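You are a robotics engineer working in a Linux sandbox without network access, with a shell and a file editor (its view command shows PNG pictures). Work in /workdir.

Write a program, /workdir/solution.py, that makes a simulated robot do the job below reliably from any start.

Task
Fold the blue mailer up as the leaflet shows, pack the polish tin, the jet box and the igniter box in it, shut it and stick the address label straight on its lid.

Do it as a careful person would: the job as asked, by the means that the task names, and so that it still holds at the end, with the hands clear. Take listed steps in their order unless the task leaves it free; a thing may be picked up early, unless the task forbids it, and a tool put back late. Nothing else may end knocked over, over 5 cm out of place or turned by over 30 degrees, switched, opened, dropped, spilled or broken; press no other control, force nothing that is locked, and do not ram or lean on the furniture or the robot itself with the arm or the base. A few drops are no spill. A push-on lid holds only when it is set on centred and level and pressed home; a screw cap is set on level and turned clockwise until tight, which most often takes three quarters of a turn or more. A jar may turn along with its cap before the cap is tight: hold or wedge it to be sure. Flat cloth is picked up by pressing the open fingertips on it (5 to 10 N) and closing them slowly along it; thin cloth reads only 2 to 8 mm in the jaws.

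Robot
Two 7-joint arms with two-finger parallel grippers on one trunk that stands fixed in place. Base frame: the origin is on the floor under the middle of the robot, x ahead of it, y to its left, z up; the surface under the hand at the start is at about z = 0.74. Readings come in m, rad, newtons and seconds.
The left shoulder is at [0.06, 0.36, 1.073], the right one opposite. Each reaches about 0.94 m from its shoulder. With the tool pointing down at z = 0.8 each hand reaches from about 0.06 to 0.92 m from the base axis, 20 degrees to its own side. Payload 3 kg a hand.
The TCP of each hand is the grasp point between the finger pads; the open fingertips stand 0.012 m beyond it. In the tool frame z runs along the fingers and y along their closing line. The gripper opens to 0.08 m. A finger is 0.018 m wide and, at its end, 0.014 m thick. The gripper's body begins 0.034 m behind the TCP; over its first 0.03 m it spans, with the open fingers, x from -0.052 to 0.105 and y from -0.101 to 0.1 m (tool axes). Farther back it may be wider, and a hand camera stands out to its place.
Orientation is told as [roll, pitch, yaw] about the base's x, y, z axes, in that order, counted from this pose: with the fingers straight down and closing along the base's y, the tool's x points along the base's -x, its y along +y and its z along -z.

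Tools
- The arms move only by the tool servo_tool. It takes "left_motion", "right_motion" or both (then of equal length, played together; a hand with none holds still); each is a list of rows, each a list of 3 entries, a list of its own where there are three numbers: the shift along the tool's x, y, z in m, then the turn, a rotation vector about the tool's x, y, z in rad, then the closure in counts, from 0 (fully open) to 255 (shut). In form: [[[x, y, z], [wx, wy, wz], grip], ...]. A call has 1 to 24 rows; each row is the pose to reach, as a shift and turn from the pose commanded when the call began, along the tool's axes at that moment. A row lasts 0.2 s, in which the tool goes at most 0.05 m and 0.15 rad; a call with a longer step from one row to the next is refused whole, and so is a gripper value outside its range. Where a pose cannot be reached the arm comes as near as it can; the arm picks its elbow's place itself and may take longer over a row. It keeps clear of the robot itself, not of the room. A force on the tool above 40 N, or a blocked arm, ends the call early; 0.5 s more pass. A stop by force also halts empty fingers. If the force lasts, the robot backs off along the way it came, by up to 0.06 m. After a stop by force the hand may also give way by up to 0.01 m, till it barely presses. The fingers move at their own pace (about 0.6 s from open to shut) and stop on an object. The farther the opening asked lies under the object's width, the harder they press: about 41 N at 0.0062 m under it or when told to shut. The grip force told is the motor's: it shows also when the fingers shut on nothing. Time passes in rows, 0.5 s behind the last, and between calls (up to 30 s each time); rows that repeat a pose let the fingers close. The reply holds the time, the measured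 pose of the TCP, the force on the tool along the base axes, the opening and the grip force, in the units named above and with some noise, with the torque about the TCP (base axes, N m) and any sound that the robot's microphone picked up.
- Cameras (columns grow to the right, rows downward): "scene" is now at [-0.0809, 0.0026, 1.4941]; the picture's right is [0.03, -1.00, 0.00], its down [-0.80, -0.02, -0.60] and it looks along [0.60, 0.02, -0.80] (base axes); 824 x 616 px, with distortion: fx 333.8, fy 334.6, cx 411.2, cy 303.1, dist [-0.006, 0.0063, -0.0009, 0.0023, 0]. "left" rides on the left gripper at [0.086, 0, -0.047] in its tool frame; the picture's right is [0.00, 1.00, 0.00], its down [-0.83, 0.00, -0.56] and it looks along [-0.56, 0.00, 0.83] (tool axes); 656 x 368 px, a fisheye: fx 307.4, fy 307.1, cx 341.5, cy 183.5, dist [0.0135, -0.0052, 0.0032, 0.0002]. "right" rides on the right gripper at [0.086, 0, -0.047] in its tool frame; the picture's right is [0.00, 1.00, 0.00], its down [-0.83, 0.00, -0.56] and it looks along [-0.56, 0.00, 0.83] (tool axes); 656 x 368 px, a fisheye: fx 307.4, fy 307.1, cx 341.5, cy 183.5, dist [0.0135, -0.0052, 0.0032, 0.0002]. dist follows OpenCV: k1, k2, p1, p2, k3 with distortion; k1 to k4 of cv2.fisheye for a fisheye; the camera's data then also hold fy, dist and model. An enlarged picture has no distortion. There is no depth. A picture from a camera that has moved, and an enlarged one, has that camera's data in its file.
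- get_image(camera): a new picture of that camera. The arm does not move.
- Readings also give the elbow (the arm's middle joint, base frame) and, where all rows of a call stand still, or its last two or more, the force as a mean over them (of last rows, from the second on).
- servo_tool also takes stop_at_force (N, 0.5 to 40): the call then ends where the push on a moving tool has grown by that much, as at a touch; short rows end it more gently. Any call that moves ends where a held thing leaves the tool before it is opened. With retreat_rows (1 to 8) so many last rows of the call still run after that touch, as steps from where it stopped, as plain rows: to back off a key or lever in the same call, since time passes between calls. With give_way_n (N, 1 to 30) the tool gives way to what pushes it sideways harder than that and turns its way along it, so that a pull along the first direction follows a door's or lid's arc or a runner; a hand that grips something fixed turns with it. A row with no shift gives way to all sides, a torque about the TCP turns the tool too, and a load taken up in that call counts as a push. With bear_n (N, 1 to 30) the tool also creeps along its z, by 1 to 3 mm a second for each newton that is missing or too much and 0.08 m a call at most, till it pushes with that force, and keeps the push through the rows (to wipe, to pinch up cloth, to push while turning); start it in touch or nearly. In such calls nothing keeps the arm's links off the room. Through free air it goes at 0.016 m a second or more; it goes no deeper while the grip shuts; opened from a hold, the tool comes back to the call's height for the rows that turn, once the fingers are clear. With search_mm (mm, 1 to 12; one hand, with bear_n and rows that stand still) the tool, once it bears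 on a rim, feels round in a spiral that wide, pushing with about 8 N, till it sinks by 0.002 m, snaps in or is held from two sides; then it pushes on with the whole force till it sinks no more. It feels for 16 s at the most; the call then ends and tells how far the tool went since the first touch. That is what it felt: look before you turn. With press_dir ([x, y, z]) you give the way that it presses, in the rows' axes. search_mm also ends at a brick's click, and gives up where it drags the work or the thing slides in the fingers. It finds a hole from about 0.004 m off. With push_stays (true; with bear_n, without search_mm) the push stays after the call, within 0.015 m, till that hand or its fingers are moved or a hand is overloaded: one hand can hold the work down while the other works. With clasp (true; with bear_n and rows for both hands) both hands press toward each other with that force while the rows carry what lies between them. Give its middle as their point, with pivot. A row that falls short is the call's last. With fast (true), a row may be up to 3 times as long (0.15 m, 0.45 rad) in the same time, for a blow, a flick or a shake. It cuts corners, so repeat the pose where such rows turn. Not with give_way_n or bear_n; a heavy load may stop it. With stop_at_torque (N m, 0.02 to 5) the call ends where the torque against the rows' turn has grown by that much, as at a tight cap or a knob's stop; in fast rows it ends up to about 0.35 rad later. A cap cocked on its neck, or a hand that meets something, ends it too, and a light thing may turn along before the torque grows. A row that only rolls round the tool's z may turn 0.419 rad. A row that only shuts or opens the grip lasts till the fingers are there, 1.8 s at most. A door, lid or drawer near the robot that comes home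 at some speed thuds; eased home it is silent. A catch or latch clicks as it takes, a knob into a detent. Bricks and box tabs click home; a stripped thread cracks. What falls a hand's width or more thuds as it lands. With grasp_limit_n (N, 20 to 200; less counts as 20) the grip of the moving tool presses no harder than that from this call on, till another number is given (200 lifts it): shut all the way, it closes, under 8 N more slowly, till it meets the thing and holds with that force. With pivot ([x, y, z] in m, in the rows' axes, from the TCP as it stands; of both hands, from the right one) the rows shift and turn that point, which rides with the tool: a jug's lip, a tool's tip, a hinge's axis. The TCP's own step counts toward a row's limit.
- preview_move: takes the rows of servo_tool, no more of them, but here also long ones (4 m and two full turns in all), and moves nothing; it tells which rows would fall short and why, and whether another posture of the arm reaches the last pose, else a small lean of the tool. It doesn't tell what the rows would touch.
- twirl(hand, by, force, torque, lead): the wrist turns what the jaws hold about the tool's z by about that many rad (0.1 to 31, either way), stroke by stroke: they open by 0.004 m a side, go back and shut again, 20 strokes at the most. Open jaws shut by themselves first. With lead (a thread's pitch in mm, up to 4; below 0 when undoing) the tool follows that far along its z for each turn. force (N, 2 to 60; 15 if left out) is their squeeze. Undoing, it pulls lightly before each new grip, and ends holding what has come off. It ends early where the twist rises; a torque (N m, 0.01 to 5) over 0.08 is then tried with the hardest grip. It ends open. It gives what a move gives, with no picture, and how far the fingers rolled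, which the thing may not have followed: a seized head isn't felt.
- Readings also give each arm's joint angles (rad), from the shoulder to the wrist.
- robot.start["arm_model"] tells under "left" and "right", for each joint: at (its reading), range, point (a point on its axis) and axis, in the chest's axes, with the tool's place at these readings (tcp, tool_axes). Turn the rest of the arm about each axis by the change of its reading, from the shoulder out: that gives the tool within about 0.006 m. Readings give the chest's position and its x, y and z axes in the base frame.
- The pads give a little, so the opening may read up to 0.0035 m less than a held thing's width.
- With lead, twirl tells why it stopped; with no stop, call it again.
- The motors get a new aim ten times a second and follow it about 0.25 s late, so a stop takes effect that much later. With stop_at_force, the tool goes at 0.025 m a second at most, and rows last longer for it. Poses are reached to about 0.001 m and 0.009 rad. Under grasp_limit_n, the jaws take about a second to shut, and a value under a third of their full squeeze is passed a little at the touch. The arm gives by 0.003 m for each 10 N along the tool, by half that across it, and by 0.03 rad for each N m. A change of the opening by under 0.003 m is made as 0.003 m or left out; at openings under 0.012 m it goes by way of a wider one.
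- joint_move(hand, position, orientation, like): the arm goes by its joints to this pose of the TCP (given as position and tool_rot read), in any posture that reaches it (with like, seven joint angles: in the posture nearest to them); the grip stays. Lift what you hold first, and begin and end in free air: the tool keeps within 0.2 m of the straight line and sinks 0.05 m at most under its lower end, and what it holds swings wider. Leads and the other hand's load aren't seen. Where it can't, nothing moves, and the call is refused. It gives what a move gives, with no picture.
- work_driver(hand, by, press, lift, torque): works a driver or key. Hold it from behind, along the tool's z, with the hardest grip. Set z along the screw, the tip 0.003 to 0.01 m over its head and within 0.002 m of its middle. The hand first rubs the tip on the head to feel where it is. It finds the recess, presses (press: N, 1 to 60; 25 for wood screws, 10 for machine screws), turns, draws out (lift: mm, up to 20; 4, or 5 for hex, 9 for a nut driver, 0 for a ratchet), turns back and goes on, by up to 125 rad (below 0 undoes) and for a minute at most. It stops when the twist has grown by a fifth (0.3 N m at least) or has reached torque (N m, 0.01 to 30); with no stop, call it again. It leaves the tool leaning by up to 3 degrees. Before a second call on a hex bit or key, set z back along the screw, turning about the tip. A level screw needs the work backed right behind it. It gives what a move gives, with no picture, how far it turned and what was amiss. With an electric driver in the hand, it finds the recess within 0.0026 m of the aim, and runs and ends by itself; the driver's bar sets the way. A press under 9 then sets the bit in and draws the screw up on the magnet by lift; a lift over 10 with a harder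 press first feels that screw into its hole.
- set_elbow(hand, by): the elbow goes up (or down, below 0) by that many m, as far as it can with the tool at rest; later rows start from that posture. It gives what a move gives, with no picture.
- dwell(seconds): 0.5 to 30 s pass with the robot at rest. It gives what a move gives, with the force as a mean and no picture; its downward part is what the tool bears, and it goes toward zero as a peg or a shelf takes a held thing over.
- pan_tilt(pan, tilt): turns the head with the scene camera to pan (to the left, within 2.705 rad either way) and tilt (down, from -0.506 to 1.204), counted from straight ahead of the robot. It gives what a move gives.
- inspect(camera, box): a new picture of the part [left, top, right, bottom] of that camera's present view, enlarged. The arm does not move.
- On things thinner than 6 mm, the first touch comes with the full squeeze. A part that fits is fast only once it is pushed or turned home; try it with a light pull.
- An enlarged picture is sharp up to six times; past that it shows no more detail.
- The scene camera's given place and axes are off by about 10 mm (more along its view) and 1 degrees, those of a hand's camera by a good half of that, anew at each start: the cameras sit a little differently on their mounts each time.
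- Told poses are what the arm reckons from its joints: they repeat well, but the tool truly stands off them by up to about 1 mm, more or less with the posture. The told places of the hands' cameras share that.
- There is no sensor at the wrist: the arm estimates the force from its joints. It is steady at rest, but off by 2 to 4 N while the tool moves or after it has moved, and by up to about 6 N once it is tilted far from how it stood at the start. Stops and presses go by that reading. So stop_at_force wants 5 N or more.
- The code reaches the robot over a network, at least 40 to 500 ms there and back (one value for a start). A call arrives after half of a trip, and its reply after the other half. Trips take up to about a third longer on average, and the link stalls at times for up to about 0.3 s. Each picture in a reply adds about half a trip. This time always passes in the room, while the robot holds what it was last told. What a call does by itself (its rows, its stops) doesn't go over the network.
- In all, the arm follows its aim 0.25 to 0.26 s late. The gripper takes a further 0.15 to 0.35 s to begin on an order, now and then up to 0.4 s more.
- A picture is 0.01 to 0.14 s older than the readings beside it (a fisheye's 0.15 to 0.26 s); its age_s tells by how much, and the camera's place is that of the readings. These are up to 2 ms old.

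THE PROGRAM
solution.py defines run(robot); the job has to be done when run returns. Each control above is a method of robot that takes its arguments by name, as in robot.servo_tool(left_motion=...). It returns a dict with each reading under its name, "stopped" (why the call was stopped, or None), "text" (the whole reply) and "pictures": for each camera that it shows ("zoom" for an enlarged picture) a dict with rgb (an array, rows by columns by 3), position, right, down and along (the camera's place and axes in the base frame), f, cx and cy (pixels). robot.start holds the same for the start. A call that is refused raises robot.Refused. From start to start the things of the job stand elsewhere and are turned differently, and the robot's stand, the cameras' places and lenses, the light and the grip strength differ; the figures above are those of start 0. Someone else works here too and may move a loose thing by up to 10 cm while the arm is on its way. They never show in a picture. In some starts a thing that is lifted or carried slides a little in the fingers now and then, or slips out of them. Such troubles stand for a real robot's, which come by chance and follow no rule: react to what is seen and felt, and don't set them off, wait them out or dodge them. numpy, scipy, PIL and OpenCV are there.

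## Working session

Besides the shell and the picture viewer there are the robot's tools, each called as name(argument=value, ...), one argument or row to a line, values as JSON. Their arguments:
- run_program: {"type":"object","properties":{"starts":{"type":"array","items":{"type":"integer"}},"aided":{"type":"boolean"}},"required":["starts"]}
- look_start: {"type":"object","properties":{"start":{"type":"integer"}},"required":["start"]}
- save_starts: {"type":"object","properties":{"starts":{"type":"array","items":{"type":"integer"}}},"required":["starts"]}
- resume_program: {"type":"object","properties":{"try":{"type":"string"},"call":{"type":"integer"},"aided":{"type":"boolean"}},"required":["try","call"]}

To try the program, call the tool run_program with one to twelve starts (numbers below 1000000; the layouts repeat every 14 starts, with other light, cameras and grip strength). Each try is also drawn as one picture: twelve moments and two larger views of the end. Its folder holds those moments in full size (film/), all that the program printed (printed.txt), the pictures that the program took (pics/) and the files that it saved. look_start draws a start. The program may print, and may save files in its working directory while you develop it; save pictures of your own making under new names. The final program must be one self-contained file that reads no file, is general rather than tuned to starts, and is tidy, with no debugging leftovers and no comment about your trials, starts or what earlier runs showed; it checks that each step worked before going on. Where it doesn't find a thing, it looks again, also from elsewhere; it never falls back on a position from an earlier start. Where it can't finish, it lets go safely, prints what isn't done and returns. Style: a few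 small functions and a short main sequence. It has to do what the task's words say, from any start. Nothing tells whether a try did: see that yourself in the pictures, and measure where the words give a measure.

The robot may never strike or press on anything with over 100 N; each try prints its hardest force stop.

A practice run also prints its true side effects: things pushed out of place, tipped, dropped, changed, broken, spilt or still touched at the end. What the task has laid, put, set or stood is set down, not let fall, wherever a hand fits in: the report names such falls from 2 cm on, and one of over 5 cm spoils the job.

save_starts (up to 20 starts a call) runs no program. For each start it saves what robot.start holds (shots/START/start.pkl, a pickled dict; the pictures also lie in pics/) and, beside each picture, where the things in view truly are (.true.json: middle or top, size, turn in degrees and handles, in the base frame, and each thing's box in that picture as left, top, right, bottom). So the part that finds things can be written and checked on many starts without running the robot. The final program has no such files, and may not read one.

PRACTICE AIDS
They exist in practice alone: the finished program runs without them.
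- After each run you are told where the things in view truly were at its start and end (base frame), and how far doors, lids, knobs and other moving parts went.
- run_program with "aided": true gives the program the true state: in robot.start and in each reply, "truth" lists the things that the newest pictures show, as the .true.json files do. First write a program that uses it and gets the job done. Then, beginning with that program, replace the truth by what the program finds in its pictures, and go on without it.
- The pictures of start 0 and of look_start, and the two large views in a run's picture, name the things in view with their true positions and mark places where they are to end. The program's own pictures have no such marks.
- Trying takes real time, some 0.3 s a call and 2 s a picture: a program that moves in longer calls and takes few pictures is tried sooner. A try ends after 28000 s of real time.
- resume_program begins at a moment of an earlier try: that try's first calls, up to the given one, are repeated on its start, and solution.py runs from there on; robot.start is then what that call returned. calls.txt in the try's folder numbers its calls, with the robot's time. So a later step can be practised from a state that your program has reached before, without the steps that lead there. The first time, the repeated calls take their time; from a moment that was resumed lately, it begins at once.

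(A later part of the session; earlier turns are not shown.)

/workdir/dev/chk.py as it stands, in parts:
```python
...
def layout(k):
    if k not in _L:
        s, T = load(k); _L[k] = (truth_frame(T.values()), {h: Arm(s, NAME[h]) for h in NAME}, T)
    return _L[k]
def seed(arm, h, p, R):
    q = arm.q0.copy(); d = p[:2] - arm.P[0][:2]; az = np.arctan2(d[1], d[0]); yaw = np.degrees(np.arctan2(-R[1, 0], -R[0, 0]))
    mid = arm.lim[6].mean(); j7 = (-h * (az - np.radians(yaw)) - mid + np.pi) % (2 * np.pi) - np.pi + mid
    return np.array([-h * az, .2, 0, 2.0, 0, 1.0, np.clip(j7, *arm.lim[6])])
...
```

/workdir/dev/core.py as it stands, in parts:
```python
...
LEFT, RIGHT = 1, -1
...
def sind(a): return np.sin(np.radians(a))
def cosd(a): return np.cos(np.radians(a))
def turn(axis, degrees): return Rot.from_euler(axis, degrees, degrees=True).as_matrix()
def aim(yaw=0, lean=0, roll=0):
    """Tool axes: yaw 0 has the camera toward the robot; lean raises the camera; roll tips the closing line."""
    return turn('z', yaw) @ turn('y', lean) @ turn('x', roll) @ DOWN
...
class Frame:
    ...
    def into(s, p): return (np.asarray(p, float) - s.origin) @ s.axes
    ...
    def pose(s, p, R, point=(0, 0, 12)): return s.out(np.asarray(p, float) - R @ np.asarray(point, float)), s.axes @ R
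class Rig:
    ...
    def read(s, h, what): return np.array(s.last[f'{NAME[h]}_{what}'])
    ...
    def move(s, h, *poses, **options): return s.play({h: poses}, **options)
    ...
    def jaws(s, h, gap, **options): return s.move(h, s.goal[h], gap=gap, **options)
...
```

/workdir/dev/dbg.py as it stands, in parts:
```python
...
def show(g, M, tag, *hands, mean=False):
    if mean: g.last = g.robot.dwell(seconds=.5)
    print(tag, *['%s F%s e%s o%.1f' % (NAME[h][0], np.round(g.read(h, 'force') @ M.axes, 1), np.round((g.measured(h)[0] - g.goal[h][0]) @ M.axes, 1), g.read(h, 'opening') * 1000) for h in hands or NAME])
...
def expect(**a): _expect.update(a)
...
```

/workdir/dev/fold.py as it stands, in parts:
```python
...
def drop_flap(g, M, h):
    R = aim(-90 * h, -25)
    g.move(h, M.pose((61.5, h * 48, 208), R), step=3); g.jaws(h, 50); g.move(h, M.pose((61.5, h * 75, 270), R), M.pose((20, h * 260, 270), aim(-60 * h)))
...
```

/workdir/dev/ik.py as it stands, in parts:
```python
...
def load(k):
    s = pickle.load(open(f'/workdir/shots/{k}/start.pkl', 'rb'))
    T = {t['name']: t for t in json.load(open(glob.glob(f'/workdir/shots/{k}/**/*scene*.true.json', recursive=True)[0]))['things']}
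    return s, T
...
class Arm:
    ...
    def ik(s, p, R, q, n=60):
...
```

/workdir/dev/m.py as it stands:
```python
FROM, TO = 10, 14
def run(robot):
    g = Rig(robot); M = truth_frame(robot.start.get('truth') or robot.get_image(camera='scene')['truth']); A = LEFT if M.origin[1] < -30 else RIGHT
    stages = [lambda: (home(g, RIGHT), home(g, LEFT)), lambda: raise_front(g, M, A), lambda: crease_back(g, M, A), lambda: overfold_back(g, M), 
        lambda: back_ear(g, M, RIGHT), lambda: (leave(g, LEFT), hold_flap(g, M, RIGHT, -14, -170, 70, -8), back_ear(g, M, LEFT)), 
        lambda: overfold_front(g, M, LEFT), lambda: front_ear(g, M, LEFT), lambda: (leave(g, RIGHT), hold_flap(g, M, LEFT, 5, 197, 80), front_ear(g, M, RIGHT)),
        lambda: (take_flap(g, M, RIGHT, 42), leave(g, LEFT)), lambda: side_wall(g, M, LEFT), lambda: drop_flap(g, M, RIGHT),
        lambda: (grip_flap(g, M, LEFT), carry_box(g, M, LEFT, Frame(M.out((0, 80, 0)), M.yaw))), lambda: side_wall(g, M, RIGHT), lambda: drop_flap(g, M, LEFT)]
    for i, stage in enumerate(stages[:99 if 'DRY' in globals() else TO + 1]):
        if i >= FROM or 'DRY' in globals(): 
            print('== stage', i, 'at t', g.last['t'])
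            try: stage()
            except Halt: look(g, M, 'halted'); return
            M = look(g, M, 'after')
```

```bash
cd /workdir && cat dev/geo.py && cat dev/chk.py && cat dev/dry.py && cat dev/ik.py && tail -5 runs/072_start0/calls.txt && ls runs/072_start0
```

```text
"""Local geometry model: hand, arm, mailer; distances and drawing (mm, mailer frame)."""
import numpy as np, cv2, pickle, itertools
from scipy.spatial.transform import Rotation as Rot
from scipy.spatial import ConvexHull
def box(x, y, z): return np.array(list(itertools.product(x, y, z)), float)
def ring(r, z, n=12, c=(0, 0)): return np.array([[c[0] + r * np.cos(a), c[1] + r * np.sin(a), k] for a in np.arange(n) * 2 * np.pi / n for k in z])
def hand_parts(o):
    P = {}
    for s, n in ((1, '+'), (-1, '-')):
        y = lambda a, b: (s * (o / 2 + a), s * (o / 2 + b))
        P['pad' + n] = box((-9, 9), y(0, 14), (-8, 12))
        P['shank' + n] = np.vstack([box((-9, 9), y(8, 15), (-8,)), box((-10.5, 10.5), y(12, 26), (-26, -36))])
    P['body'] = np.vstack([box((-18, 18), (-94, 94), (-34,)), box((-20, 20), (-101, 101), (-42,)), box((-30, 30), (-92, 92), (-88, -100)), box((-20, 20), (-100, 100), (-100,))])
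    P['block'] = box((-53, -30), (-16, 16), (-50, -90))
    c, a, d = np.array([86, 0, -47.]), np.array([-.56, 0, .83]), np.array([-.83, 0, -.56])
    P['cam'] = np.array([c + i * a + j * d + [0, k, 0] for i in (-28, -2) for j in (-12, 12) for k in (-12, 12)])
    P['stalk'] = np.vstack([box((28,), (-6, 6), (-98, -86)), box((90,), (-6, 6), (-74, -62))])
    P['wrist'] = ring(45, (-112, -200))
    P['knob'] = box((-28, 24), (-88, -30), (-110, -160))
    P['plug'] = box((-12, 12), (40, 100), (-100, -135))
    return P
def pan(pts): return np.array(pts, float)
EAR = [(0, -28.5), (4, -29.5), (53, -29.5), (56, -26.5), (56, 15), (32, 27), (0, 28.5)]
def panels(A):
    """A: angles in degrees by name. Returns name -> (origin, axes, 2D polygon (t away from the hinge, w along it))."""
    g = lambda n: np.radians(A.get(n, 0)); out = {}
    def child(par, at, d, ang, name, poly):
        o, X = par; e = X @ np.array([d[0], d[1], 0.]); n = X[:, 2]; w = np.cross(n, e)
        Y = np.column_stack([e * np.cos(ang) + n * np.sin(ang), w, n * np.cos(ang) - e * np.sin(ang)])
        f = (o + X @ np.array([at[0], at[1], 0.]), Y); out[name] = (*f, pan(poly)); return f
    rect = lambda t, w: [(0, -w), (t, -w), (t, w), (0, w)]
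    base = (np.array([0, 0, 1.5]), np.eye(3)); out['base'] = (*base, pan([(-61.5, -98), (61.5, -98), (61.5, 98), (-61.5, 98)]))
    fw = child(base, (-61.5, 0), (-1, 0), g('FW'), 'FW', rect(62.5, 96.5)); bw = child(base, (61.5, 0), (1, 0), g('BW'), 'BW', rect(63, 96.5))
    lid = child(bw, (63, 0), (1, 0), g('lid'), 'lid', rect(119.6, 88.5))
    child(lid, (119.6, 0), (1, 0), g('TF'), 'TF', [(0, -83), (40, -83), (51, -76), (56, -62), (56, 62), (51, 76), (40, 83), (0, 83)])
    for s, n in ((1, 'L'), (-1, 'R')):
        child(fw, (32.2, -s * 95), (0, -s), g(n + 'FE'), n + 'FE', [(t, s * w) for t, w in EAR])
        child(bw, (32.2, s * 95), (0, s), g(n + 'BE'), n + 'BE', [(t, -s * w) for t, w in EAR])
        child(lid, (0, s * 87), (0, s), g(n + 'LW'), n + 'LW', [(t, -s * w) for t, w in [(0, 3), (10, 4), (20, 10), (37, 28), (53, 54), (53, 96), (0, 115)]])
        ow = child(base, (0, s * 98.3), (0, s), g(n + 'OW'), n + 'OW', rect(63.1, 63.5))
        wt = child(ow, (63.1, 0), (1, 0), g(n + 'WT'), n + 'WT', rect(6.8, 59.5))
        child(wt, (6.8, 0), (1, 0), g(n + 'IW'), n + 'IW', [(0, -59.5), (62, -57), (65, -45), (65, 45), (62, 57), (0, 59.5)])
    return out
def solids(A): return {n: np.array([o + X @ [t, w, k] for t, w in P for k in (-1.5, 1.5)]) for n, (o, X, P) in panels(A).items()}
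def place(parts, p, R): return {n: v @ R.T + p for n, v in parts.items()}
_dirs = np.random.default_rng(0).normal(size=(150, 3)); _dirs /= np.linalg.norm(_dirs, axis=1)[:, None]
def dist(a, b):
    """signed distance of two convex point sets"""
    ca, cb = a.mean(0), b.mean(0); D = (a[:, None] - b[None]).reshape(-1, 3)
    lo = (D @ _dirs.T).min(0).max()
    if lo > 25: return lo
    return ConvexHull(D, qhull_options='QJ').equations[:, 3].max()
def clear(H, S, limit=6, skip=()):
    r = []
    for n, a in H.items():
        if a[:, 2].min() < limit and not n.startswith('pad'): r.append((round(a[:, 2].min(), 1), n, 'table'))
        for m, b in S.items():
            if (n[:3], m) in skip: continue
            d = dist(a, b)
            if d < limit: r.append((round(d, 1), n, m))
    return sorted(r)
def draw(groups, view, size=420, span=520, centre=(0, 0, 90)):
    az, el = np.radians(view); f = np.array([np.cos(el) * np.cos(az), np.cos(el) * np.sin(az), -np.sin(el)]); r = np.array([np.sin(az), -np.cos(az), 0]); dn = np.cross(f, r)
    im = np.full((size, size, 3), 255, np.uint8); Z = np.full((size, size), 1e9); yy, xx = np.mgrid[:size, :size]
    for G, col in groups:
        for v in G.values():
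            q = (v - centre) @ np.column_stack([r, dn, f]) * size / span + [size / 2, size / 2, 0]; h = ConvexHull(q, qhull_options='QJ')
            for s, e in zip(h.simplices, h.equations):
                if e[2] > -1e-3: continue
                m = np.zeros((size, size), np.uint8); cv2.fillConvexPoly(m, np.round(q[s, :2]).astype(np.int32), 1); m = m > 0
                z = np.clip(-(e[0] * xx[m] + e[1] * yy[m] + e[3]) / e[2], q[s, 2].min(), q[s, 2].max()); k = z < Z[m]
                idx = (yy[m][k], xx[m][k]); Z[idx] = z[k]; im[idx] = np.array(col) * (.62 + .38 * (e[:3] @ [-.35, -.6, -.72]))
    return im
"""Local checks: reach, arm-arm clearance, hand vs card."""
import sys; sys.path.insert(0, '/workdir/dev')
from ik import *
import geo
exec(open('/workdir/dev/core.py').read()); exec(open('/workdir/dev/dbg.py').read())
def seg(a, b, c, d):
    s = np.linspace(0, 1, 14)[:, None]; P, Q = a + (b - a) * s, c + (d - c) * s
    return np.linalg.norm(P[:, None] - Q[None], axis=2).min()
def caps(arm, q):
    x, R, P, A = arm.fk(q); x = x * 1000; P = P * 1000; z, y = R[:, 2], R[:, 1]
    A[4] *= np.sign(A[4] @ (P[5] - P[3])); A[5] *= np.sign(arm.A[5] @ np.cross([0, 0, 1], arm.P[6] - arm.P[5])) * -np.sign(arm.P[0][1])
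    return {'hand': (x - 68 * z - 72 * y, x - 68 * z + 72 * y, 33), 'l7': (x - 130 * z, x - 240 * z, 47), 'l6': (x - 207 * z, P[5], 48), 'w': (P[5] - 20 * A[5], P[5] + 65 * A[5], 48),
            'fore': (P[5] + 55 * A[5], P[5] - 190 * A[4] + 40 * A[5], 40), 'fore2': (P[5] - 200 * A[4], P[3], 62)}
_L = {}
def layout(k):
    if k not in _L:
        s, T = load(k); _L[k] = (truth_frame(T.values()), {h: Arm(s, NAME[h]) for h in NAME}, T)
    return _L[k]
def seed(arm, h, p, R):
    q = arm.q0.copy(); d = p[:2] - arm.P[0][:2]; az = np.arctan2(d[1], d[0]); yaw = np.degrees(np.arctan2(-R[1, 0], -R[0, 0]))
    mid = arm.lim[6].mean(); j7 = (-h * (az - np.radians(yaw)) - mid + np.pi) % (2 * np.pi) - np.pi + mid
    return np.array([-h * az, .2, 0, 2.0, 0, 1.0, np.clip(j7, *arm.lim[6])])
def check(tag, poses, angles=None, gaps={}, layouts=(0, 4, 8, 10, 13, 1), limit=5, skip=()):
    """poses: hand -> (tip uvh, R, point)"""
    worst = (9, None); near = (999,); bad = []
    for k in layouts:
        M, arms, _ = layout(k); C = {}
        for h, w in poses.items():
            p, R = M.pose(*w); q, e, m = arms[h].ik(p / 1000, R, seed(arms[h], h, p / 1000, R)); C[h] = caps(arms[h], q)
            if e > 5e-4: bad.append(f'{NAME[h][0]}{k}')
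            elif m.min() < worst[0]: worst = (round(m.min(), 2), f'{NAME[h][0]}{k}j{m.argmin() + 1}')
        if len(C) == 2: near = min(near, min((round(seg(*a[:2], *b[:2]) - a[2] - b[2]), k, n, m) for n, a in C[LEFT].items() for m, b in C[RIGHT].items()))
    F = Frame([0, 0, 0], 0); H = {h: geo.place(geo.hand_parts(gaps.get(h, 0)), *F.pose(*w)) for h, w in poses.items()}; hits = []
    if angles is not None:
        S = geo.solids(angles)
        for h in H: hits += [(NAME[h][0], float(d), a, b) for d, a, b in geo.clear(H[h], S, limit, skip) if not (a[:3] == 'pad' and abs(d) < .3)]
    if len(H) == 2: hits += [('lr', float(d), a, b) for d, a, b in geo.clear(H[LEFT], H[RIGHT], limit) if b != 'table']
    print(tag, 'UNREACH ' + ','.join(bad) if bad else '', 'margin %s %s' % worst, near if len(near) > 1 else '', ' '.join('%s:%s/%s=%.0f' % (h, a, b, d) for h, d, a, b in hits))
    return H
def picture(scenes, views=((0, 35), (90, 5), (0, 89.9)), size=330):
    rows = [np.hstack([geo.draw([(geo.solids(A), (90, 140, 220))] + [(G, (235, 235, 225) if h == LEFT else (240, 200, 170)) for h, G in H.items()], v, size) for v in views]) for H, A in scenes]
    cv2.imwrite('/workdir/a.png', np.vstack(rows)[..., ::-1])
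_C = {}
def solve(k, h, w):
    key = (k, h, tuple(np.round(w[0], 1)), w[1].round(3).tobytes(), tuple(w[2]) if len(w) > 2 else None)
    if key not in _C:
        M, arms, _ = layout(k); p, R = M.pose(*w); q, e, m = arms[h].ik(p / 1000, R, seed(arms[h], h, p / 1000, R), 30)
        _C[key] = (caps(arms[h], q), m.min() if e < 5e-4 else -1, m.argmin() + 1, q)
    return _C[key]
def score(poses, layouts):
    mm, dd = 9, 999
    for k in layouts:
        S = {h: solve(k, h, w) for h, w in poses.items()}; mm = min(mm, *[s[1] for s in S.values()])
        if len(S) == 2: dd = min(dd, min(seg(*a[:2], *b[:2]) - a[2] - b[2] for a in S[LEFT][0].values() for b in S[RIGHT][0].values()))
    return round(mm, 2), round(dd)
"""Kinematic dry run of solution.py on saved starts: python3 dev/dry.py [layouts] ; reports tight spots by source line."""
import sys, io, contextlib, inspect as insp
sys.path.insert(0, '/workdir/dev')
exec(open('/workdir/dev/chk.py').read())
from multiprocessing import Pool
KIDS = {'FW': ['LFE', 'RFE'], 'BW': ['LBE', 'RBE', 'lid'], 'lid': ['TF', 'LLW', 'RLW'], 'LOW': ['LWT'], 'LWT': ['LIW'], 'ROW': ['RWT'], 'RWT': ['RIW']}
def hidden(A):
    out = [n for n, a in A.items() if a is None]
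    for n in out: out += KIDS.get(n, [])
    return out
class Fake:
    Refused = RuntimeError
    def __init__(s, k, env):
        s.k, s.env = k, env; st, T = load(k); s.T = list(T.values()); s.start = dict(st, truth=s.T); s.M, s.arms, _ = layout(k)
        s.q = {h: s.arms[h].q0.copy() for h in NAME}; s.cmd = {h: Rig(s).goal[h] for h in NAME}; s.gap = {h: 80 for h in NAME}; s.bad = {}; s.done = dict(s.cmd); s.rows = 0; s.calls = 0; s.trace = []; s.props = {}
        for n in ('polish tin', 'jet box', 'igniter box', 'address label'):
            t = T[n]; c = s.M.into(np.array(t['centre']) * 1000); X = turn('z', t['yaw'] - s.M.yaw); a, b = np.array(t['size'][:2]) * 500
            s.props[n] = (geo.ring(27, (-8.5, 8.5)) if 'tin' in n else geo.box((-a, a), (-b, b), (-.3, .3) if 'label' in n else (-8.5, 8.5))) @ X.T + c
        s.props['feeder'] = geo.box((-60, 60), (-13, 105), (-75, 0)) @ X.T + c
    def reply(s):
        r = dict(s.start, text='head pan')
        for h, n in NAME.items():
            p, R = s.cmd[h]; r[n + '_position'] = list(p / 1000); r[n + '_tool_rot'] = list(Rot.from_matrix(R @ DOWN).as_euler('xyz')); r[n + '_opening'] = s.gap[h] / 1000; r[n + '_joint angles'] = list(s.q[h])
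        r['pictures'] = dict(s.start['pictures'], zoom=s.start['pictures']['scene']); return r
    def flag(s, kind, value, note=''):
        if (s.where, kind) not in s.bad or value < s.bad[s.where, kind][0]: s.bad[s.where, kind] = (value, note)
    def servo_tool(s, left_motion=None, right_motion=None, **o):
        F = [f for f in insp.stack(0) if f.filename == 'sol' and not isinstance(f.frame.f_locals.get('s', f.frame.f_locals.get('self')), s.env['Rig'])]
        s.where = '>'.join(f'{f.function}:{f.lineno}' for f in F[::-1][1:][-3:]) or f'run:{F[0].lineno}'
        N = s.env['_expect'].pop('frame', None)
        if N:
            s.props = {n: N.into(s.M.out(v)) for n, v in s.props.items()}; s.M = N
            s.T[:] = [dict(t, centre=list(N.origin / 1000), yaw=N.yaw - 90) if t['name'] == 'blue mailer' else t for t in s.T]
        rows = {h: m for h, m in ((LEFT, left_motion), (RIGHT, right_motion)) if m}; base = dict(s.cmd); n = len(next(iter(rows.values()))); s.calls += 1; s.rows += n
        for i in range(n):
            moved = False
            for h, m in rows.items():
                p0, R0 = base[h]; s.cmd[h] = p, R = p0 + R0 @ m[i][0] * 1000, R0 @ Rot.from_rotvec(m[i][1]).as_matrix(); s.gap[h] = 80 * (1 - m[i][2] / 255)
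                if np.linalg.norm(p - s.done[h][0]) + 300 * np.linalg.norm(R - s.done[h][1]) > (14 if i < n - 1 else 1):
                    s.q[h], e, mg = s.arms[h].ik(p / 1000, R, s.q[h], 12); s.done[h] = p, R; moved = True
                    if e > 1e-3: s.flag(NAME[h][0] + ' UNREACH', -round(e * 1000), f'j{mg.argmin() + 1}')
                    elif mg.min() < .25: s.flag(NAME[h][0] + ' joint', round(mg.min(), 2), f'j{mg.argmin() + 1}')
            if not moved: continue
            C = {h: caps(s.arms[h], s.q[h]) for h in NAME}
            d = min((round(seg(*a[:2], *b[:2]) - a[2] - b[2]), n1 + '/' + n2) for n1, a in C[LEFT].items() for n2, b in C[RIGHT].items())
            if d[0] < 22: s.flag('arms', d[0], d[1] + (' %s %s' % (s.q[LEFT].round(1), s.q[RIGHT].round(1)) + str([s.M.into(s.cmd[h][0]).round() for h in NAME]) + str([s.M.into(np.array(C[h]['w'][:2])).round().tolist() for h in NAME]) if VERB else ''))
            H = {h: geo.place(geo.hand_parts(s.gap[h]), s.M.into(s.cmd[h][0]), s.M.axes.T @ s.cmd[h][1]) for h in NAME}
            if d[0] < 70:
                for dd, a, b in geo.clear(H[LEFT], H[RIGHT], 8):
                    if b != 'table': s.flag('hands', round(dd), a + '/' + b)
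            A = s.env['_expect']; S = {n: v for n, v in geo.solids({k: v or 0 for k, v in A.items()}).items() if n not in hidden(A)}
            S.update({n: v for n, v in s.props.items() if n not in hidden(A)})
            for h in rows:
                if s.cmd[h][0][2] < 1150:
                    for dd, a, b in geo.clear({n: v for n, v in H[h].items() if n[:3] != 'pad'}, S, 3): s.flag(f'{NAME[h][0]} {a}/{b}', round(dd))
        if s.k == SHOW[0]: s.trace.append((s.where, {h: geo.place(geo.hand_parts(s.gap[h]), s.M.into(s.cmd[h][0]), s.M.axes.T @ s.cmd[h][1]) for h in NAME}, {k: v or 0 for k, v in s.env['_expect'].items()}))
        return s.reply()
    def __getattr__(s, name): return lambda **o: s.reply()
SHOW = [0]; import os; VERB = os.environ.get('V')
def one(k):
    env = {'DRY': True}; exec(compile(open('/workdir/solution.py').read(), 'sol', 'exec'), env); f = Fake(k, env)
    with contextlib.redirect_stdout(io.StringIO()): env['run'](f)
    return f.bad, f.calls, f.rows
if __name__ == '__main__':
    ks = [int(a) for a in sys.argv[1:]] or [0, 1, 4, 8, 10, 11, 13]
    with Pool(2) as P: res = P.map(one, ks)
    agg = {}
    for k, (bad, c, r) in zip(ks, res):
        for key, (v, note) in bad.items(): agg.setdefault(key, []).append((v, k, note))
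    for (where, kind), L in agg.items():
        L.sort(); print(where, kind, L[0][0], L[0][2], 'in', ','.join(str(k) for _, k, _ in L))
    print('calls, rows', res[0][1:])
import numpy as np, pickle, json, glob
from scipy.spatial.transform import Rotation as Rot
def load(k):
    s = pickle.load(open(f'/workdir/shots/{k}/start.pkl', 'rb'))
    T = {t['name']: t for t in json.load(open(glob.glob(f'/workdir/shots/{k}/**/*scene*.true.json', recursive=True)[0]))['things']}
    return s, T
def rod(a, t):
    K = np.array([[0, -a[2], a[1]], [a[2], 0, -a[0]], [-a[1], a[0], 0]]); return np.eye(3) + np.sin(t) * K + (1 - np.cos(t)) * K @ K
class Arm:
    def __init__(s, start, h):
        m = start['arm_model'][h]; c = np.array(start['chest position'])
        s.q0 = np.array(m['at']); s.lim = np.array(m['range']); s.P = np.array(m['point']) + c; s.A = np.array(m['axis']); s.A /= np.linalg.norm(s.A, axis=1)[:, None]
        s.tcp = np.array(m['tcp']) + c; s.R = Rot.from_matrix(np.array(m['tool_axes']).T).as_matrix()
    def fk(s, q):
        R = np.eye(3); t = np.zeros(3); P = []; A = []
        for i in range(7):
            P.append(R @ s.P[i] + t); A.append(R @ s.A[i]); Ri = rod(s.A[i], q[i] - s.q0[i]); t = R @ (s.P[i] - Ri @ s.P[i]) + t; R = R @ Ri
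        return R @ s.tcp + t, R @ s.R, np.array(P), np.array(A)
    def ik(s, p, R, q, n=60):
        q = q.copy(); mid = s.lim.mean(1); half = np.diff(s.lim)[:, 0] / 2
        for it in range(n):
            x, Q, P, A = s.fk(q); e = np.r_[p - x, .3 * Rot.from_matrix(R @ Q.T).as_rotvec()]
            if np.linalg.norm(e) < 1e-4 and it > 3: break
            J = np.vstack([np.cross(A, x - P).T, .3 * A.T]); Ji = J.T @ np.linalg.inv(J @ J.T + 1e-4 * np.eye(6))
            g = -.15 * ((q - mid) / half) ** 5; g[2] -= .02 * q[2]
            d = Ji @ e + (np.eye(7) - np.linalg.pinv(J) @ J) @ g; q = np.clip(q + d * min(1, .25 / (abs(d).max() + 1e-9)), s.lim[:, 0], s.lim[:, 1])
        return q, np.linalg.norm(e), (half - abs(q - mid))
167 273.9 s servo_tool
168 275.4 s servo_tool
169 277.4 s servo_tool
170 277.5 s inspect
171 277.6 s inspect
calls.txt
film
film.png
pics
printed.txt
solution.py
```

```bash
cd /workdir && ls runs/072_start0/* | head -50; ls runs/*.png 2>/dev/null | tail -3
```

```text
runs/072_start0/calls.txt
runs/072_start0/film.png
runs/072_start0/printed.txt
runs/072_start0/solution.py

runs/072_start0/film:
00_184s.png
01_194s.png
02_194s.png
03_204s.png
04_217s.png
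05_229s.png
06_229s.png
07_241s.png
08_255s.png
09_269s.png
10_269s.png
11_278s.png

runs/072_start0/pics:
147_scene.json
147_scene.png
148_zoom.json
148_zoom.png
152_zoom.json
152_zoom.png
154_zoom.json
154_zoom.png
156_zoom.json
156_zoom.png
158_zoom.json
158_zoom.png
162_zoom.json
162_zoom.png
164_zoom.json
164_zoom.png
166_zoom.json
166_zoom.png
168_zoom.json
168_zoom.png
170_zoom.json
170_zoom.png
171_zoom.json
171_zoom.png
176_zoom.json
176_zoom.png
177_zoom.json
177_zoom.png
184_zoom.json
184_zoom.png
```

View /workdir/runs/072_start0/film/11_278s.png

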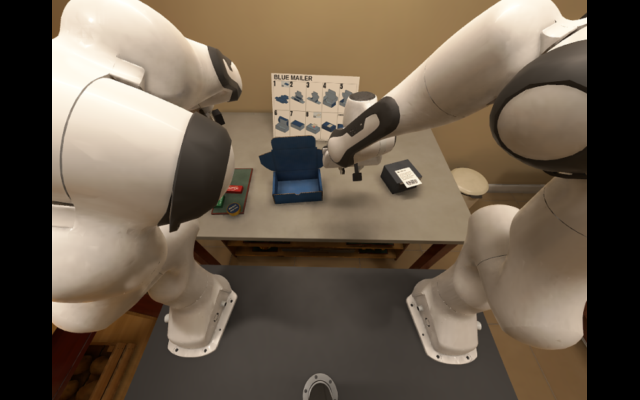

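```bash
cd /workdir && python3 - <<'E'
import json,glob
for k in (0,3,4,9):
    T=json.load(open(glob.glob(f'shots/{k}/**/*scene*.true.json',recursive=True)[0]))['things']
    for t in T:
        if not t['name'].startswith('blue mailer '): print(k,{a:b for a,b in t.items() if a not in('box',)})
E
cat runs/072_start0/calls.txt | wc -l; sed -n '1,3p;140,175p' runs/072_start0/calls.txt
```

```text
0 {'name': 'blue mailer', 'centre': [0.424, 0.026, 0.741], 'size': [0.196, 0.123, 0.003], 'yaw': -85.0, 'tilt': 0, 'foot_top_z': [0.74, 0.743]}
0 {'name': 'polish tin', 'centre': [0.383, 0.353, 0.757], 'size': [0.054, 0.054, 0.017], 'yaw': -48.0, 'tilt': 0, 'foot_top_z': [0.749, 0.766]}
0 {'name': 'jet box', 'centre': [0.42, 0.427, 0.757], 'size': [0.056, 0.04, 0.017], 'yaw': 4.0, 'tilt': 0, 'foot_top_z': [0.749, 0.766]}
0 {'name': 'igniter box', 'centre': [0.484, 0.385, 0.757], 'size': [0.085, 0.032, 0.017], 'yaw': -91.0, 'tilt': 0, 'foot_top_z': [0.749, 0.766]}
0 {'name': 'address label', 'centre': [0.516, -0.352, 0.815], 'size': [0.07, 0.095, 0.0], 'yaw': -70.0, 'tilt': 0, 'foot_top_z': [0.814, 0.816]}
0 {'name': 'spares board', 'centre': [0.492, 0.386, 0.744], 'size': [0.13, 0.25, 0.009], 'yaw': -87.0, 'tilt': 0, 'foot_top_z': [0.74, 0.749]}
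3 {'name': 'blue mailer', 'centre': [0.466, -0.048, 0.741], 'size': [0.196, 0.123, 0.003], 'yaw': -91.0, 'tilt': 0, 'foot_top_z': [0.74, 0.743]}
3 {'name': 'polish tin', 'centre': [0.626, 0.303, 0.757], 'size': [0.054, 0.054, 0.017], 'yaw': -100.0, 'tilt': 0, 'foot_top_z': [0.749, 0.766]}
3 {'name': 'jet box', 'centre': [0.435, 0.309, 0.757], 'size': [0.056, 0.04, 0.017], 'yaw': 17.0, 'tilt': 0, 'foot_top_z': [0.749, 0.766]}
3 {'name': 'igniter box', 'centre': [0.547, 0.316, 0.757], 'size': [0.085, 0.032, 0.017], 'yaw': -104.0, 'tilt': 0, 'foot_top_z': [0.749, 0.766]}
3 {'name': 'address label', 'centre': [0.534, -0.364, 0.815], 'size': [0.07, 0.095, 0.0], 'yaw': -124.0, 'tilt': 0, 'foot_top_z': [0.814, 0.816]}
3 {'name': 'label feeder', 'centre': [0.563, -0.384, 0.777], 'size': [0.12, 0.118, 0.075], 'yaw': -124.0, 'tilt': 0, 'foot_top_z': [0.74, 0.815]}
4 {'name': 'blue mailer', 'centre': [0.522, 0.085, 0.742], 'size': [0.196, 0.123, 0.003], 'yaw': -100.0, 'tilt': 0, 'foot_top_z': [0.74, 0.743]}
4 {'name': 'polish tin', 'centre': [0.49, 0.332, 0.754], 'size': [0.054, 0.054, 0.017], 'yaw': -135.0, 'tilt': 13, 'foot_top_z': [0.738, 0.77]}
4 {'name': 'jet box', 'centre': [0.473, 0.443, 0.757], 'size': [0.056, 0.04, 0.017], 'yaw': -179.0, 'tilt': 0, 'foot_top_z': [0.749, 0.766]}
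4 {'name': 'igniter box', 'centre': [0.573, 0.413, 0.757], 'size': [0.085, 0.032, 0.017], 'yaw': -99.0, 'tilt': 0, 'foot_top_z': [0.749, 0.766]}
4 {'name': 'address label', 'centre': [0.587, -0.232, 0.815], 'size': [0.07, 0.095, 0.0], 'yaw': -127.0, 'tilt': 0, 'foot_top_z': [0.814, 0.816]}
4 {'name': 'spares board', 'centre': [0.581, 0.412, 0.744], 'size': [0.13, 0.25, 0.009], 'yaw': -95.0, 'tilt': 0, 'foot_top_z': [0.74, 0.749]}
9 {'name': 'blue mailer', 'centre': [0.528, 0.004, 0.741], 'size': [0.196, 0.123, 0.003], 'yaw': -93.0, 'tilt': 0, 'foot_top_z': [0.74, 0.743]}
9 {'name': 'polish tin', 'centre': [0.679, 0.363, 0.757], 'size': [0.054, 0.054, 0.017], 'yaw': -76.0, 'tilt': 0, 'foot_top_z': [0.749, 0.766]}
9 {'name': 'jet box', 'centre': [0.482, 0.276, 0.755], 'size': [0.056, 0.04, 0.017], 'yaw': -127.0, 'tilt': 11, 'foot_top_z': [0.74, 0.769]}
9 {'name': 'igniter box', 'centre': [0.601, 0.343, 0.757], 'size': [0.085, 0.032, 0.017], 'yaw': -80.0, 'tilt': 0, 'foot_top_z': [0.749, 0.766]}
9 {'name': 'address label', 'centre': [0.58, -0.412, 0.815], 'size': [0.07, 0.095, 0.0], 'yaw': -75.0, 'tilt': 0, 'foot_top_z': [0.814, 0.816]}
9 {'name': 'spares board', 'centre': [0.609, 0.345, 0.744], 'size': [0.13, 0.25, 0.009], 'yaw': -76.0, 'tilt': 0, 'foot_top_z': [0.74, 0.749]}
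171
1 2.2 s servo_tool
2 3.7 s servo_tool
3 6.9 s servo_tool
140 231.9 s inspect
141 235.5 s servo_tool
142 237.1 s servo_tool
143 237.9 s servo_tool
144 240.0 s servo_tool
145 241.2 s servo_tool
146 241.2 s inspect
147 241.3 s inspect
148 243.0 s servo_tool
149 246.1 s servo_tool
150 249.6 s servo_tool
151 251.2 s servo_tool
152 254.9 s servo_tool
153 259.5 s servo_tool
154 259.5 s inspect
155 262.1 s servo_tool
156 263.6 s servo_tool
157 263.7 s inspect
158 265.3 s servo_tool
159 265.4 s inspect
160 268.0 s servo_tool
161 268.0 s inspect
162 269.2 s servo_tool
163 269.3 s inspect
164 272.7 s servo_tool
165 272.8 s inspect
166 272.9 s inspect
167 273.9 s servo_tool
168 275.4 s servo_tool
169 277.4 s servo_tool
170 277.5 s inspect
171 277.6 s inspect
```

```bash
cd /workdir && python3 - <<'E'
import json,glob,numpy as np
for k in range(14):
    T={t['name']:t for t in json.load(open(glob.glob(f'shots/{k}/**/*scene*.true.json',recursive=True)[0]))['things']}
    print(k,*[f"{n.split()[0]}({T[n]['centre'][0]*1000:.0f},{T[n]['centre'][1]*1000:.0f},{T[n]['centre'][2]*1000:.0f} y{T[n]['yaw']:.0f} t{T[n]['tilt']})" for n in('polish tin','jet box','igniter box','spares board','address label') if n in T], [n for n in T if not n.startswith('blue') and n not in('polish tin','jet box','igniter box','spares board','address label')])
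E
```

```text
0 polish(383,353,757 y-48 t0) jet(420,427,757 y4 t0) igniter(484,385,757 y-91 t0) spares(492,386,744 y-87 t0) address(516,-352,815 y-70 t0) []
1 polish(501,329,757 y-176 t0) jet(485,219,757 y97 t0) igniter(568,267,757 y-100 t0) spares(576,266,744 y-96 t0) address(614,-428,815 y-126 t0) ['label feeder']
2 polish(433,240,757 y110 t0) jet(424,323,757 y46 t0) igniter(515,280,757 y-92 t0) spares(523,280,744 y-88 t0) address(531,-451,815 y-61 t0) []
3 polish(626,303,757 y-100 t0) jet(435,309,757 y17 t0) igniter(547,316,757 y-104 t0) address(534,-364,815 y-124 t0) ['label feeder']
4 polish(490,332,754 y-135 t13) jet(473,443,757 y-179 t0) igniter(573,413,757 y-99 t0) spares(581,412,744 y-95 t0) address(587,-232,815 y-127 t0) []
5 polish(560,352,757 y-97 t0) jet(377,367,757 y27 t0) igniter(481,362,757 y-101 t0) spares(489,361,744 y-97 t0) address(508,-302,815 y-103 t0) ['label feeder']
6 polish(521,289,748 y-174 t0) jet(571,414,757 y56 t0) igniter(651,380,757 y-105 t0) address(644,-388,815 y-70 t0) ['label feeder']
7 polish(580,407,757 y-80 t0) jet(391,415,757 y53 t0) igniter(501,394,757 y-84 t0) spares(509,395,744 y-80 t0) address(510,-362,815 y-75 t0) []
8 polish(499,216,757 y-106 t0) jet(342,302,757 y-25 t0) igniter(422,239,757 y-110 t0) spares(429,236,744 y-106 t0) address(431,-508,815 y-104 t0) ['label feeder', 'mailer leaflet']
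9 polish(679,363,757 y-76 t0) jet(482,276,755 y-127 t11) igniter(601,343,757 y-80 t0) spares(609,345,744 y-76 t0) address(580,-412,815 y-75 t0) []
10 polish(560,431,757 y-85 t0) jet(376,385,757 y-150 t0) igniter(480,424,757 y-89 t0) address(504,-324,815 y-58 t0) []
11 polish(514,246,757 y-136 t0) jet(467,332,757 y118 t17) igniter(587,278,757 y-93 t0) spares(595,278,744 y-89 t0) address(620,-429,815 y-119 t0) []
12 polish(575,406,757 y-86 t0) jet(390,349,757 y112 t0) igniter(495,401,757 y-90 t0) spares(503,402,744 y-86 t0) address(494,-261,815 y-113 t0) ['mailer leaflet']
13 polish(691,408,757 y-75 t0) jet(549,408,757 y-84 t0) igniter(613,388,757 y-79 t0) spares(621,390,744 y-75 t0) address(660,-385,815 y-76 t0) ['label feeder']
```

```bash
cd /workdir && cat > /tmp/t.py <<'E'
exec(open('/workdir/dev/chk.py').read())
M,arms,T=layout(8); a=arms[LEFT]; print(a.lim.round(2), a.P.round(3))
for x,y in ((342,302),(376,385),(320,360),(280,360)):
  for z in (760,850):
    for lean in (0,10,20):
        p=np.array([x,y,z],float); az=np.degrees(np.arctan2(y-360,x-60)); R=turn('z',az)@turn('y',lean)@turn('z',-az)@aim(-60)
        q,e,m=a.ik(p/1000,R,seed(a,LEFT,p/1000,R),100); print(x,y,z,lean,round(e*1000,1),m.min().round(2),m.argmin()+1,q.round(2))
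E
python3 /tmp/t.py
```

```text
[[-2.86  2.86]
 [-1.73  1.73]
 [-2.86  2.86]
 [ 0.1   3.04]
 [-2.86  2.86]
 [-0.58  3.12]
 [-3.65  2.08]] [[0.06  0.36  1.073]
 [0.06  0.36  1.073]
 [0.052 0.363 1.389]
 [0.127 0.329 1.391]
 [0.474 0.174 1.292]
 [0.474 0.174 1.292]
 [0.554 0.138 1.185]]
342 302 760 0 0.0 0.04 4 [ 0.2   0.26  0.    3.    0.   -0.11 -0.84]
342 302 760 10 0.0 0.13 4 [ 0.2   0.23 -0.    2.91  0.    0.18 -0.84]
342 302 760 20 0.1 0.24 4 [ 0.2   0.25 -0.    2.8   0.    0.44 -0.84]
342 302 850 0 25.7 0.0 4 [ 0.2  -0.24 -0.    3.04 -0.    0.3  -0.84]
342 302 850 10 0.0 0.08 4 [ 0.2  -0.18 -0.    2.96 -0.    0.54 -0.84]
342 302 850 20 0.0 0.2 4 [ 0.2  -0.1  -0.    2.84 -0.    0.75 -0.84]
376 385 760 0 0.0 0.12 4 [-0.08  0.28  0.    2.92  0.   -0.05 -1.13]
376 385 760 10 0.0 0.21 4 [-0.08  0.26 -0.    2.82  0.    0.24 -1.13]
376 385 760 20 0.0 0.33 4 [-0.08  0.29 -0.    2.71  0.    0.49 -1.13]
376 385 850 0 0.0 0.05 4 [-0.08 -0.15  0.    2.98 -0.    0.31 -1.13]
376 385 850 10 0.0 0.16 4 [-0.08 -0.11 -0.    2.87 -0.    0.55 -1.13]
376 385 850 20 0.0 0.29 4 [-0.08 -0.03 -0.    2.75 -0.    0.77 -1.13]
320 360 760 0 22.5 0.0 4 [ 0.    0.24 -0.    3.04 -0.   -0.17 -1.05]
320 360 760 10 0.0 0.05 4 [ 0.    0.2   0.    2.99  0.    0.13 -1.05]
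320 360 760 20 0.0 0.16 4 [ 0.    0.21 -0.    2.88  0.    0.4  -1.05]
320 360 850 0 90.9 0.0 4 [ 0.   -0.36 -0.    3.04 -0.    0.33 -1.05]
320 360 850 10 6.8 0.0 4 [ 0.   -0.27 -0.    3.04 -0.    0.53 -1.05]
320 360 850 20 0.0 0.11 4 [ 0.   -0.18 -0.    2.93 -0.    0.74 -1.05]
280 360 760 0 101.0 0.0 4 [ 0.    0.2  -0.    3.04 -0.   -0.24 -1.05]
280 360 760 10 41.5 0.0 4 [ 0.    0.16  0.    3.04  0.    0.06 -1.05]
280 360 760 20 0.0 0.04 4 [ 0.    0.17 -0.    3.    0.    0.33 -1.05]
280 360 850 0 239.3 0.0 4 [ 0.   -0.92 -0.01  3.04 -0.01  0.67 -1.04]
280 360 850 10 97.1 0.0 4 [ 0.   -0.45 -0.    3.04 -0.    0.59 -1.05]
280 360 850 20 9.1 0.0 4 [ 0.   -0.3  -0.    3.04 -0.    0.74 -1.05]
```

```bash
cd /workdir && cat > dev/pack.py <<'E'
ITEMS = {'polish tin': (54, 54, 41, 12), 'jet box': (56, 40, -48, -12), 'igniter box': (85, 32, -7, 0)}
WORLD = Frame((0, 0, 0), 0)
def items_seen(g):
    T = {t['name']: t for t in g.robot.get_image(camera='left')['truth']}
    return {n: (np.array(T[n]['centre']) * 1000, T[n]['yaw']) for n in ITEMS if n in T}
def outline(name, centre, yaw):
    a, b = np.array(ITEMS[name][:2]) / 2; t = np.arange(0, 360, 10); ring = np.column_stack([cosd(t), sind(t)])
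    if a != b: ring /= np.abs(ring).max(1)[:, None]
    return centre[:2] + (ring * [a, b]) @ turn('z', yaw)[:2, :2].T
def grip_yaw(name, seen):
    centre, yaw = seen[name]; length, width = ITEMS[name][:2]
    others = np.vstack([outline(n, *s) for n, s in seen.items() if n != name] + [[[0, 0]]])
    def cost(a):
        q = np.abs((others - centre[:2]) @ turn('z', a)[:2, :2]) - [9, width / 2 + 22]
        return max(8 - q.max(1).min(), 0) * 20 + abs(a + 30)
    return min(np.arange(-120, 60, 10) if length == width else [(yaw + 135) % 180 - 135], key=cost)
def pack(g, M, name):
    h, (length, width, v, roll) = LEFT, ITEMS[name]
    g.move(h, M.pose((-40, 260, 200), aim(0)), gap=min(width + 18, 80))
    seen = items_seen(g); c = seen[name][0]; R = aim(grip_yaw(name, seen)); print(name, c, seen[name][1], grip_yaw(name, seen))
    expect(**{n: None for n in ITEMS})
    g.move(h, WORLD.pose(c + [0, 0, 110], R), WORLD.pose(c + [0, 0, 20], R)); g.move(h, WORLD.pose(c + [0, 0, -1.5], R), step=10)
    g.jaws(h, 0); show(g, M, 'gripped', h)
    low = 16 if roll else 21.5; Q = aim(0, 0, roll)
    g.move(h, WORLD.pose((*c[:2], 775), R), WORLD.pose((*c[:2], 825), R), M.pose((-5, 200, 88), aim(0)), M.pose((0, v, 88), aim(0)), M.pose((0, v, 76), Q), M.pose((0, v, low + 10), Q), step=30)
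    g.move(h, M.pose((0, v, low), Q), step=3); show(g, M, 'low', h)
    g.jaws(h, width + 7); show(g, M, 'open', h)
    g.move(h, M.pose((0, v, 50), Q), M.pose((0, v, 90), aim(0)), M.pose((-20, v + 60, 170), aim(0)), step=25)
    for n, (c, yaw) in items_seen(g).items(): print('  ', n, M.into(c).round(), yaw - M.yaw)
E
python3 - <<'E'
s=open('/workdir/dev/m.py').read()
s=s.replace("lambda: drop_flap(g, M, LEFT)]","lambda: drop_flap(g, M, LEFT),\n        *[lambda n=n: pack(g, M, n) for n in ITEMS]]").replace("FROM, TO = 10, 14","FROM, TO = 15, 17")
open('/workdir/dev/m.py','w').write(s)
E
./mk dev/fold.py dev/pack.py dev/m.py && python3 dev/dry.py 0 | grep -E "pack|calls"; python3 -c "
exec(open('/workdir/dev/core.py').read()); print(aim(0,0,12).round(2))"
```

```text
<lambda>:315>pack:296 l joint 0.23 j4 in 0
<lambda>:315>pack:299 l joint 0.07 j4 in 0
<lambda>:315>pack:302 l joint 0.07 j4 in 0
<lambda>:315>pack:302 arms 11 hand/hand in 0
<lambda>:315>pack:302 hands -9 knob/body in 0
<lambda>:315>pack:303 hands 2 knob/body in 0
<lambda>:315>pack:305 hands -19 body/body in 0
<lambda>:315>pack:305 arms -10 hand/hand in 0
<lambda>:315>pack:303 l body/RWT 1  in 0
<lambda>:315>pack:303 l body/RIW 3  in 0
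<lambda>:315>pack:303 l body/ROW 3  in 0
calls, rows (142, 1100)
[[-1.    0.    0.  ]
 [ 0.    0.98  0.21]
 [ 0.    0.21 -0.98]]
```

```bash
cd /workdir && sed -i 's/lambda: drop_flap(g, M, LEFT),$/lambda: drop_flap(g, M, LEFT), lambda: g.move(RIGHT, (np.array([450., -330, 1000]), aim(20))),/; s/FROM, TO = 15, 17/FROM, TO = 15, 18/' dev/m.py && ./mk dev/fold.py dev/pack.py dev/m.py && python3 dev/dry.py 0 | grep -E "pack|calls"
```

```text
<lambda>:315>pack:296 l joint 0.23 j4 in 0
<lambda>:315>pack:299 l joint 0.07 j4 in 0
<lambda>:315>pack:302 l joint 0.07 j4 in 0
<lambda>:315>pack:303 l body/RWT 1  in 0
<lambda>:315>pack:303 l body/RIW 3  in 0
<lambda>:315>pack:303 l body/ROW 3  in 0
calls, rows (143, 1107)
```

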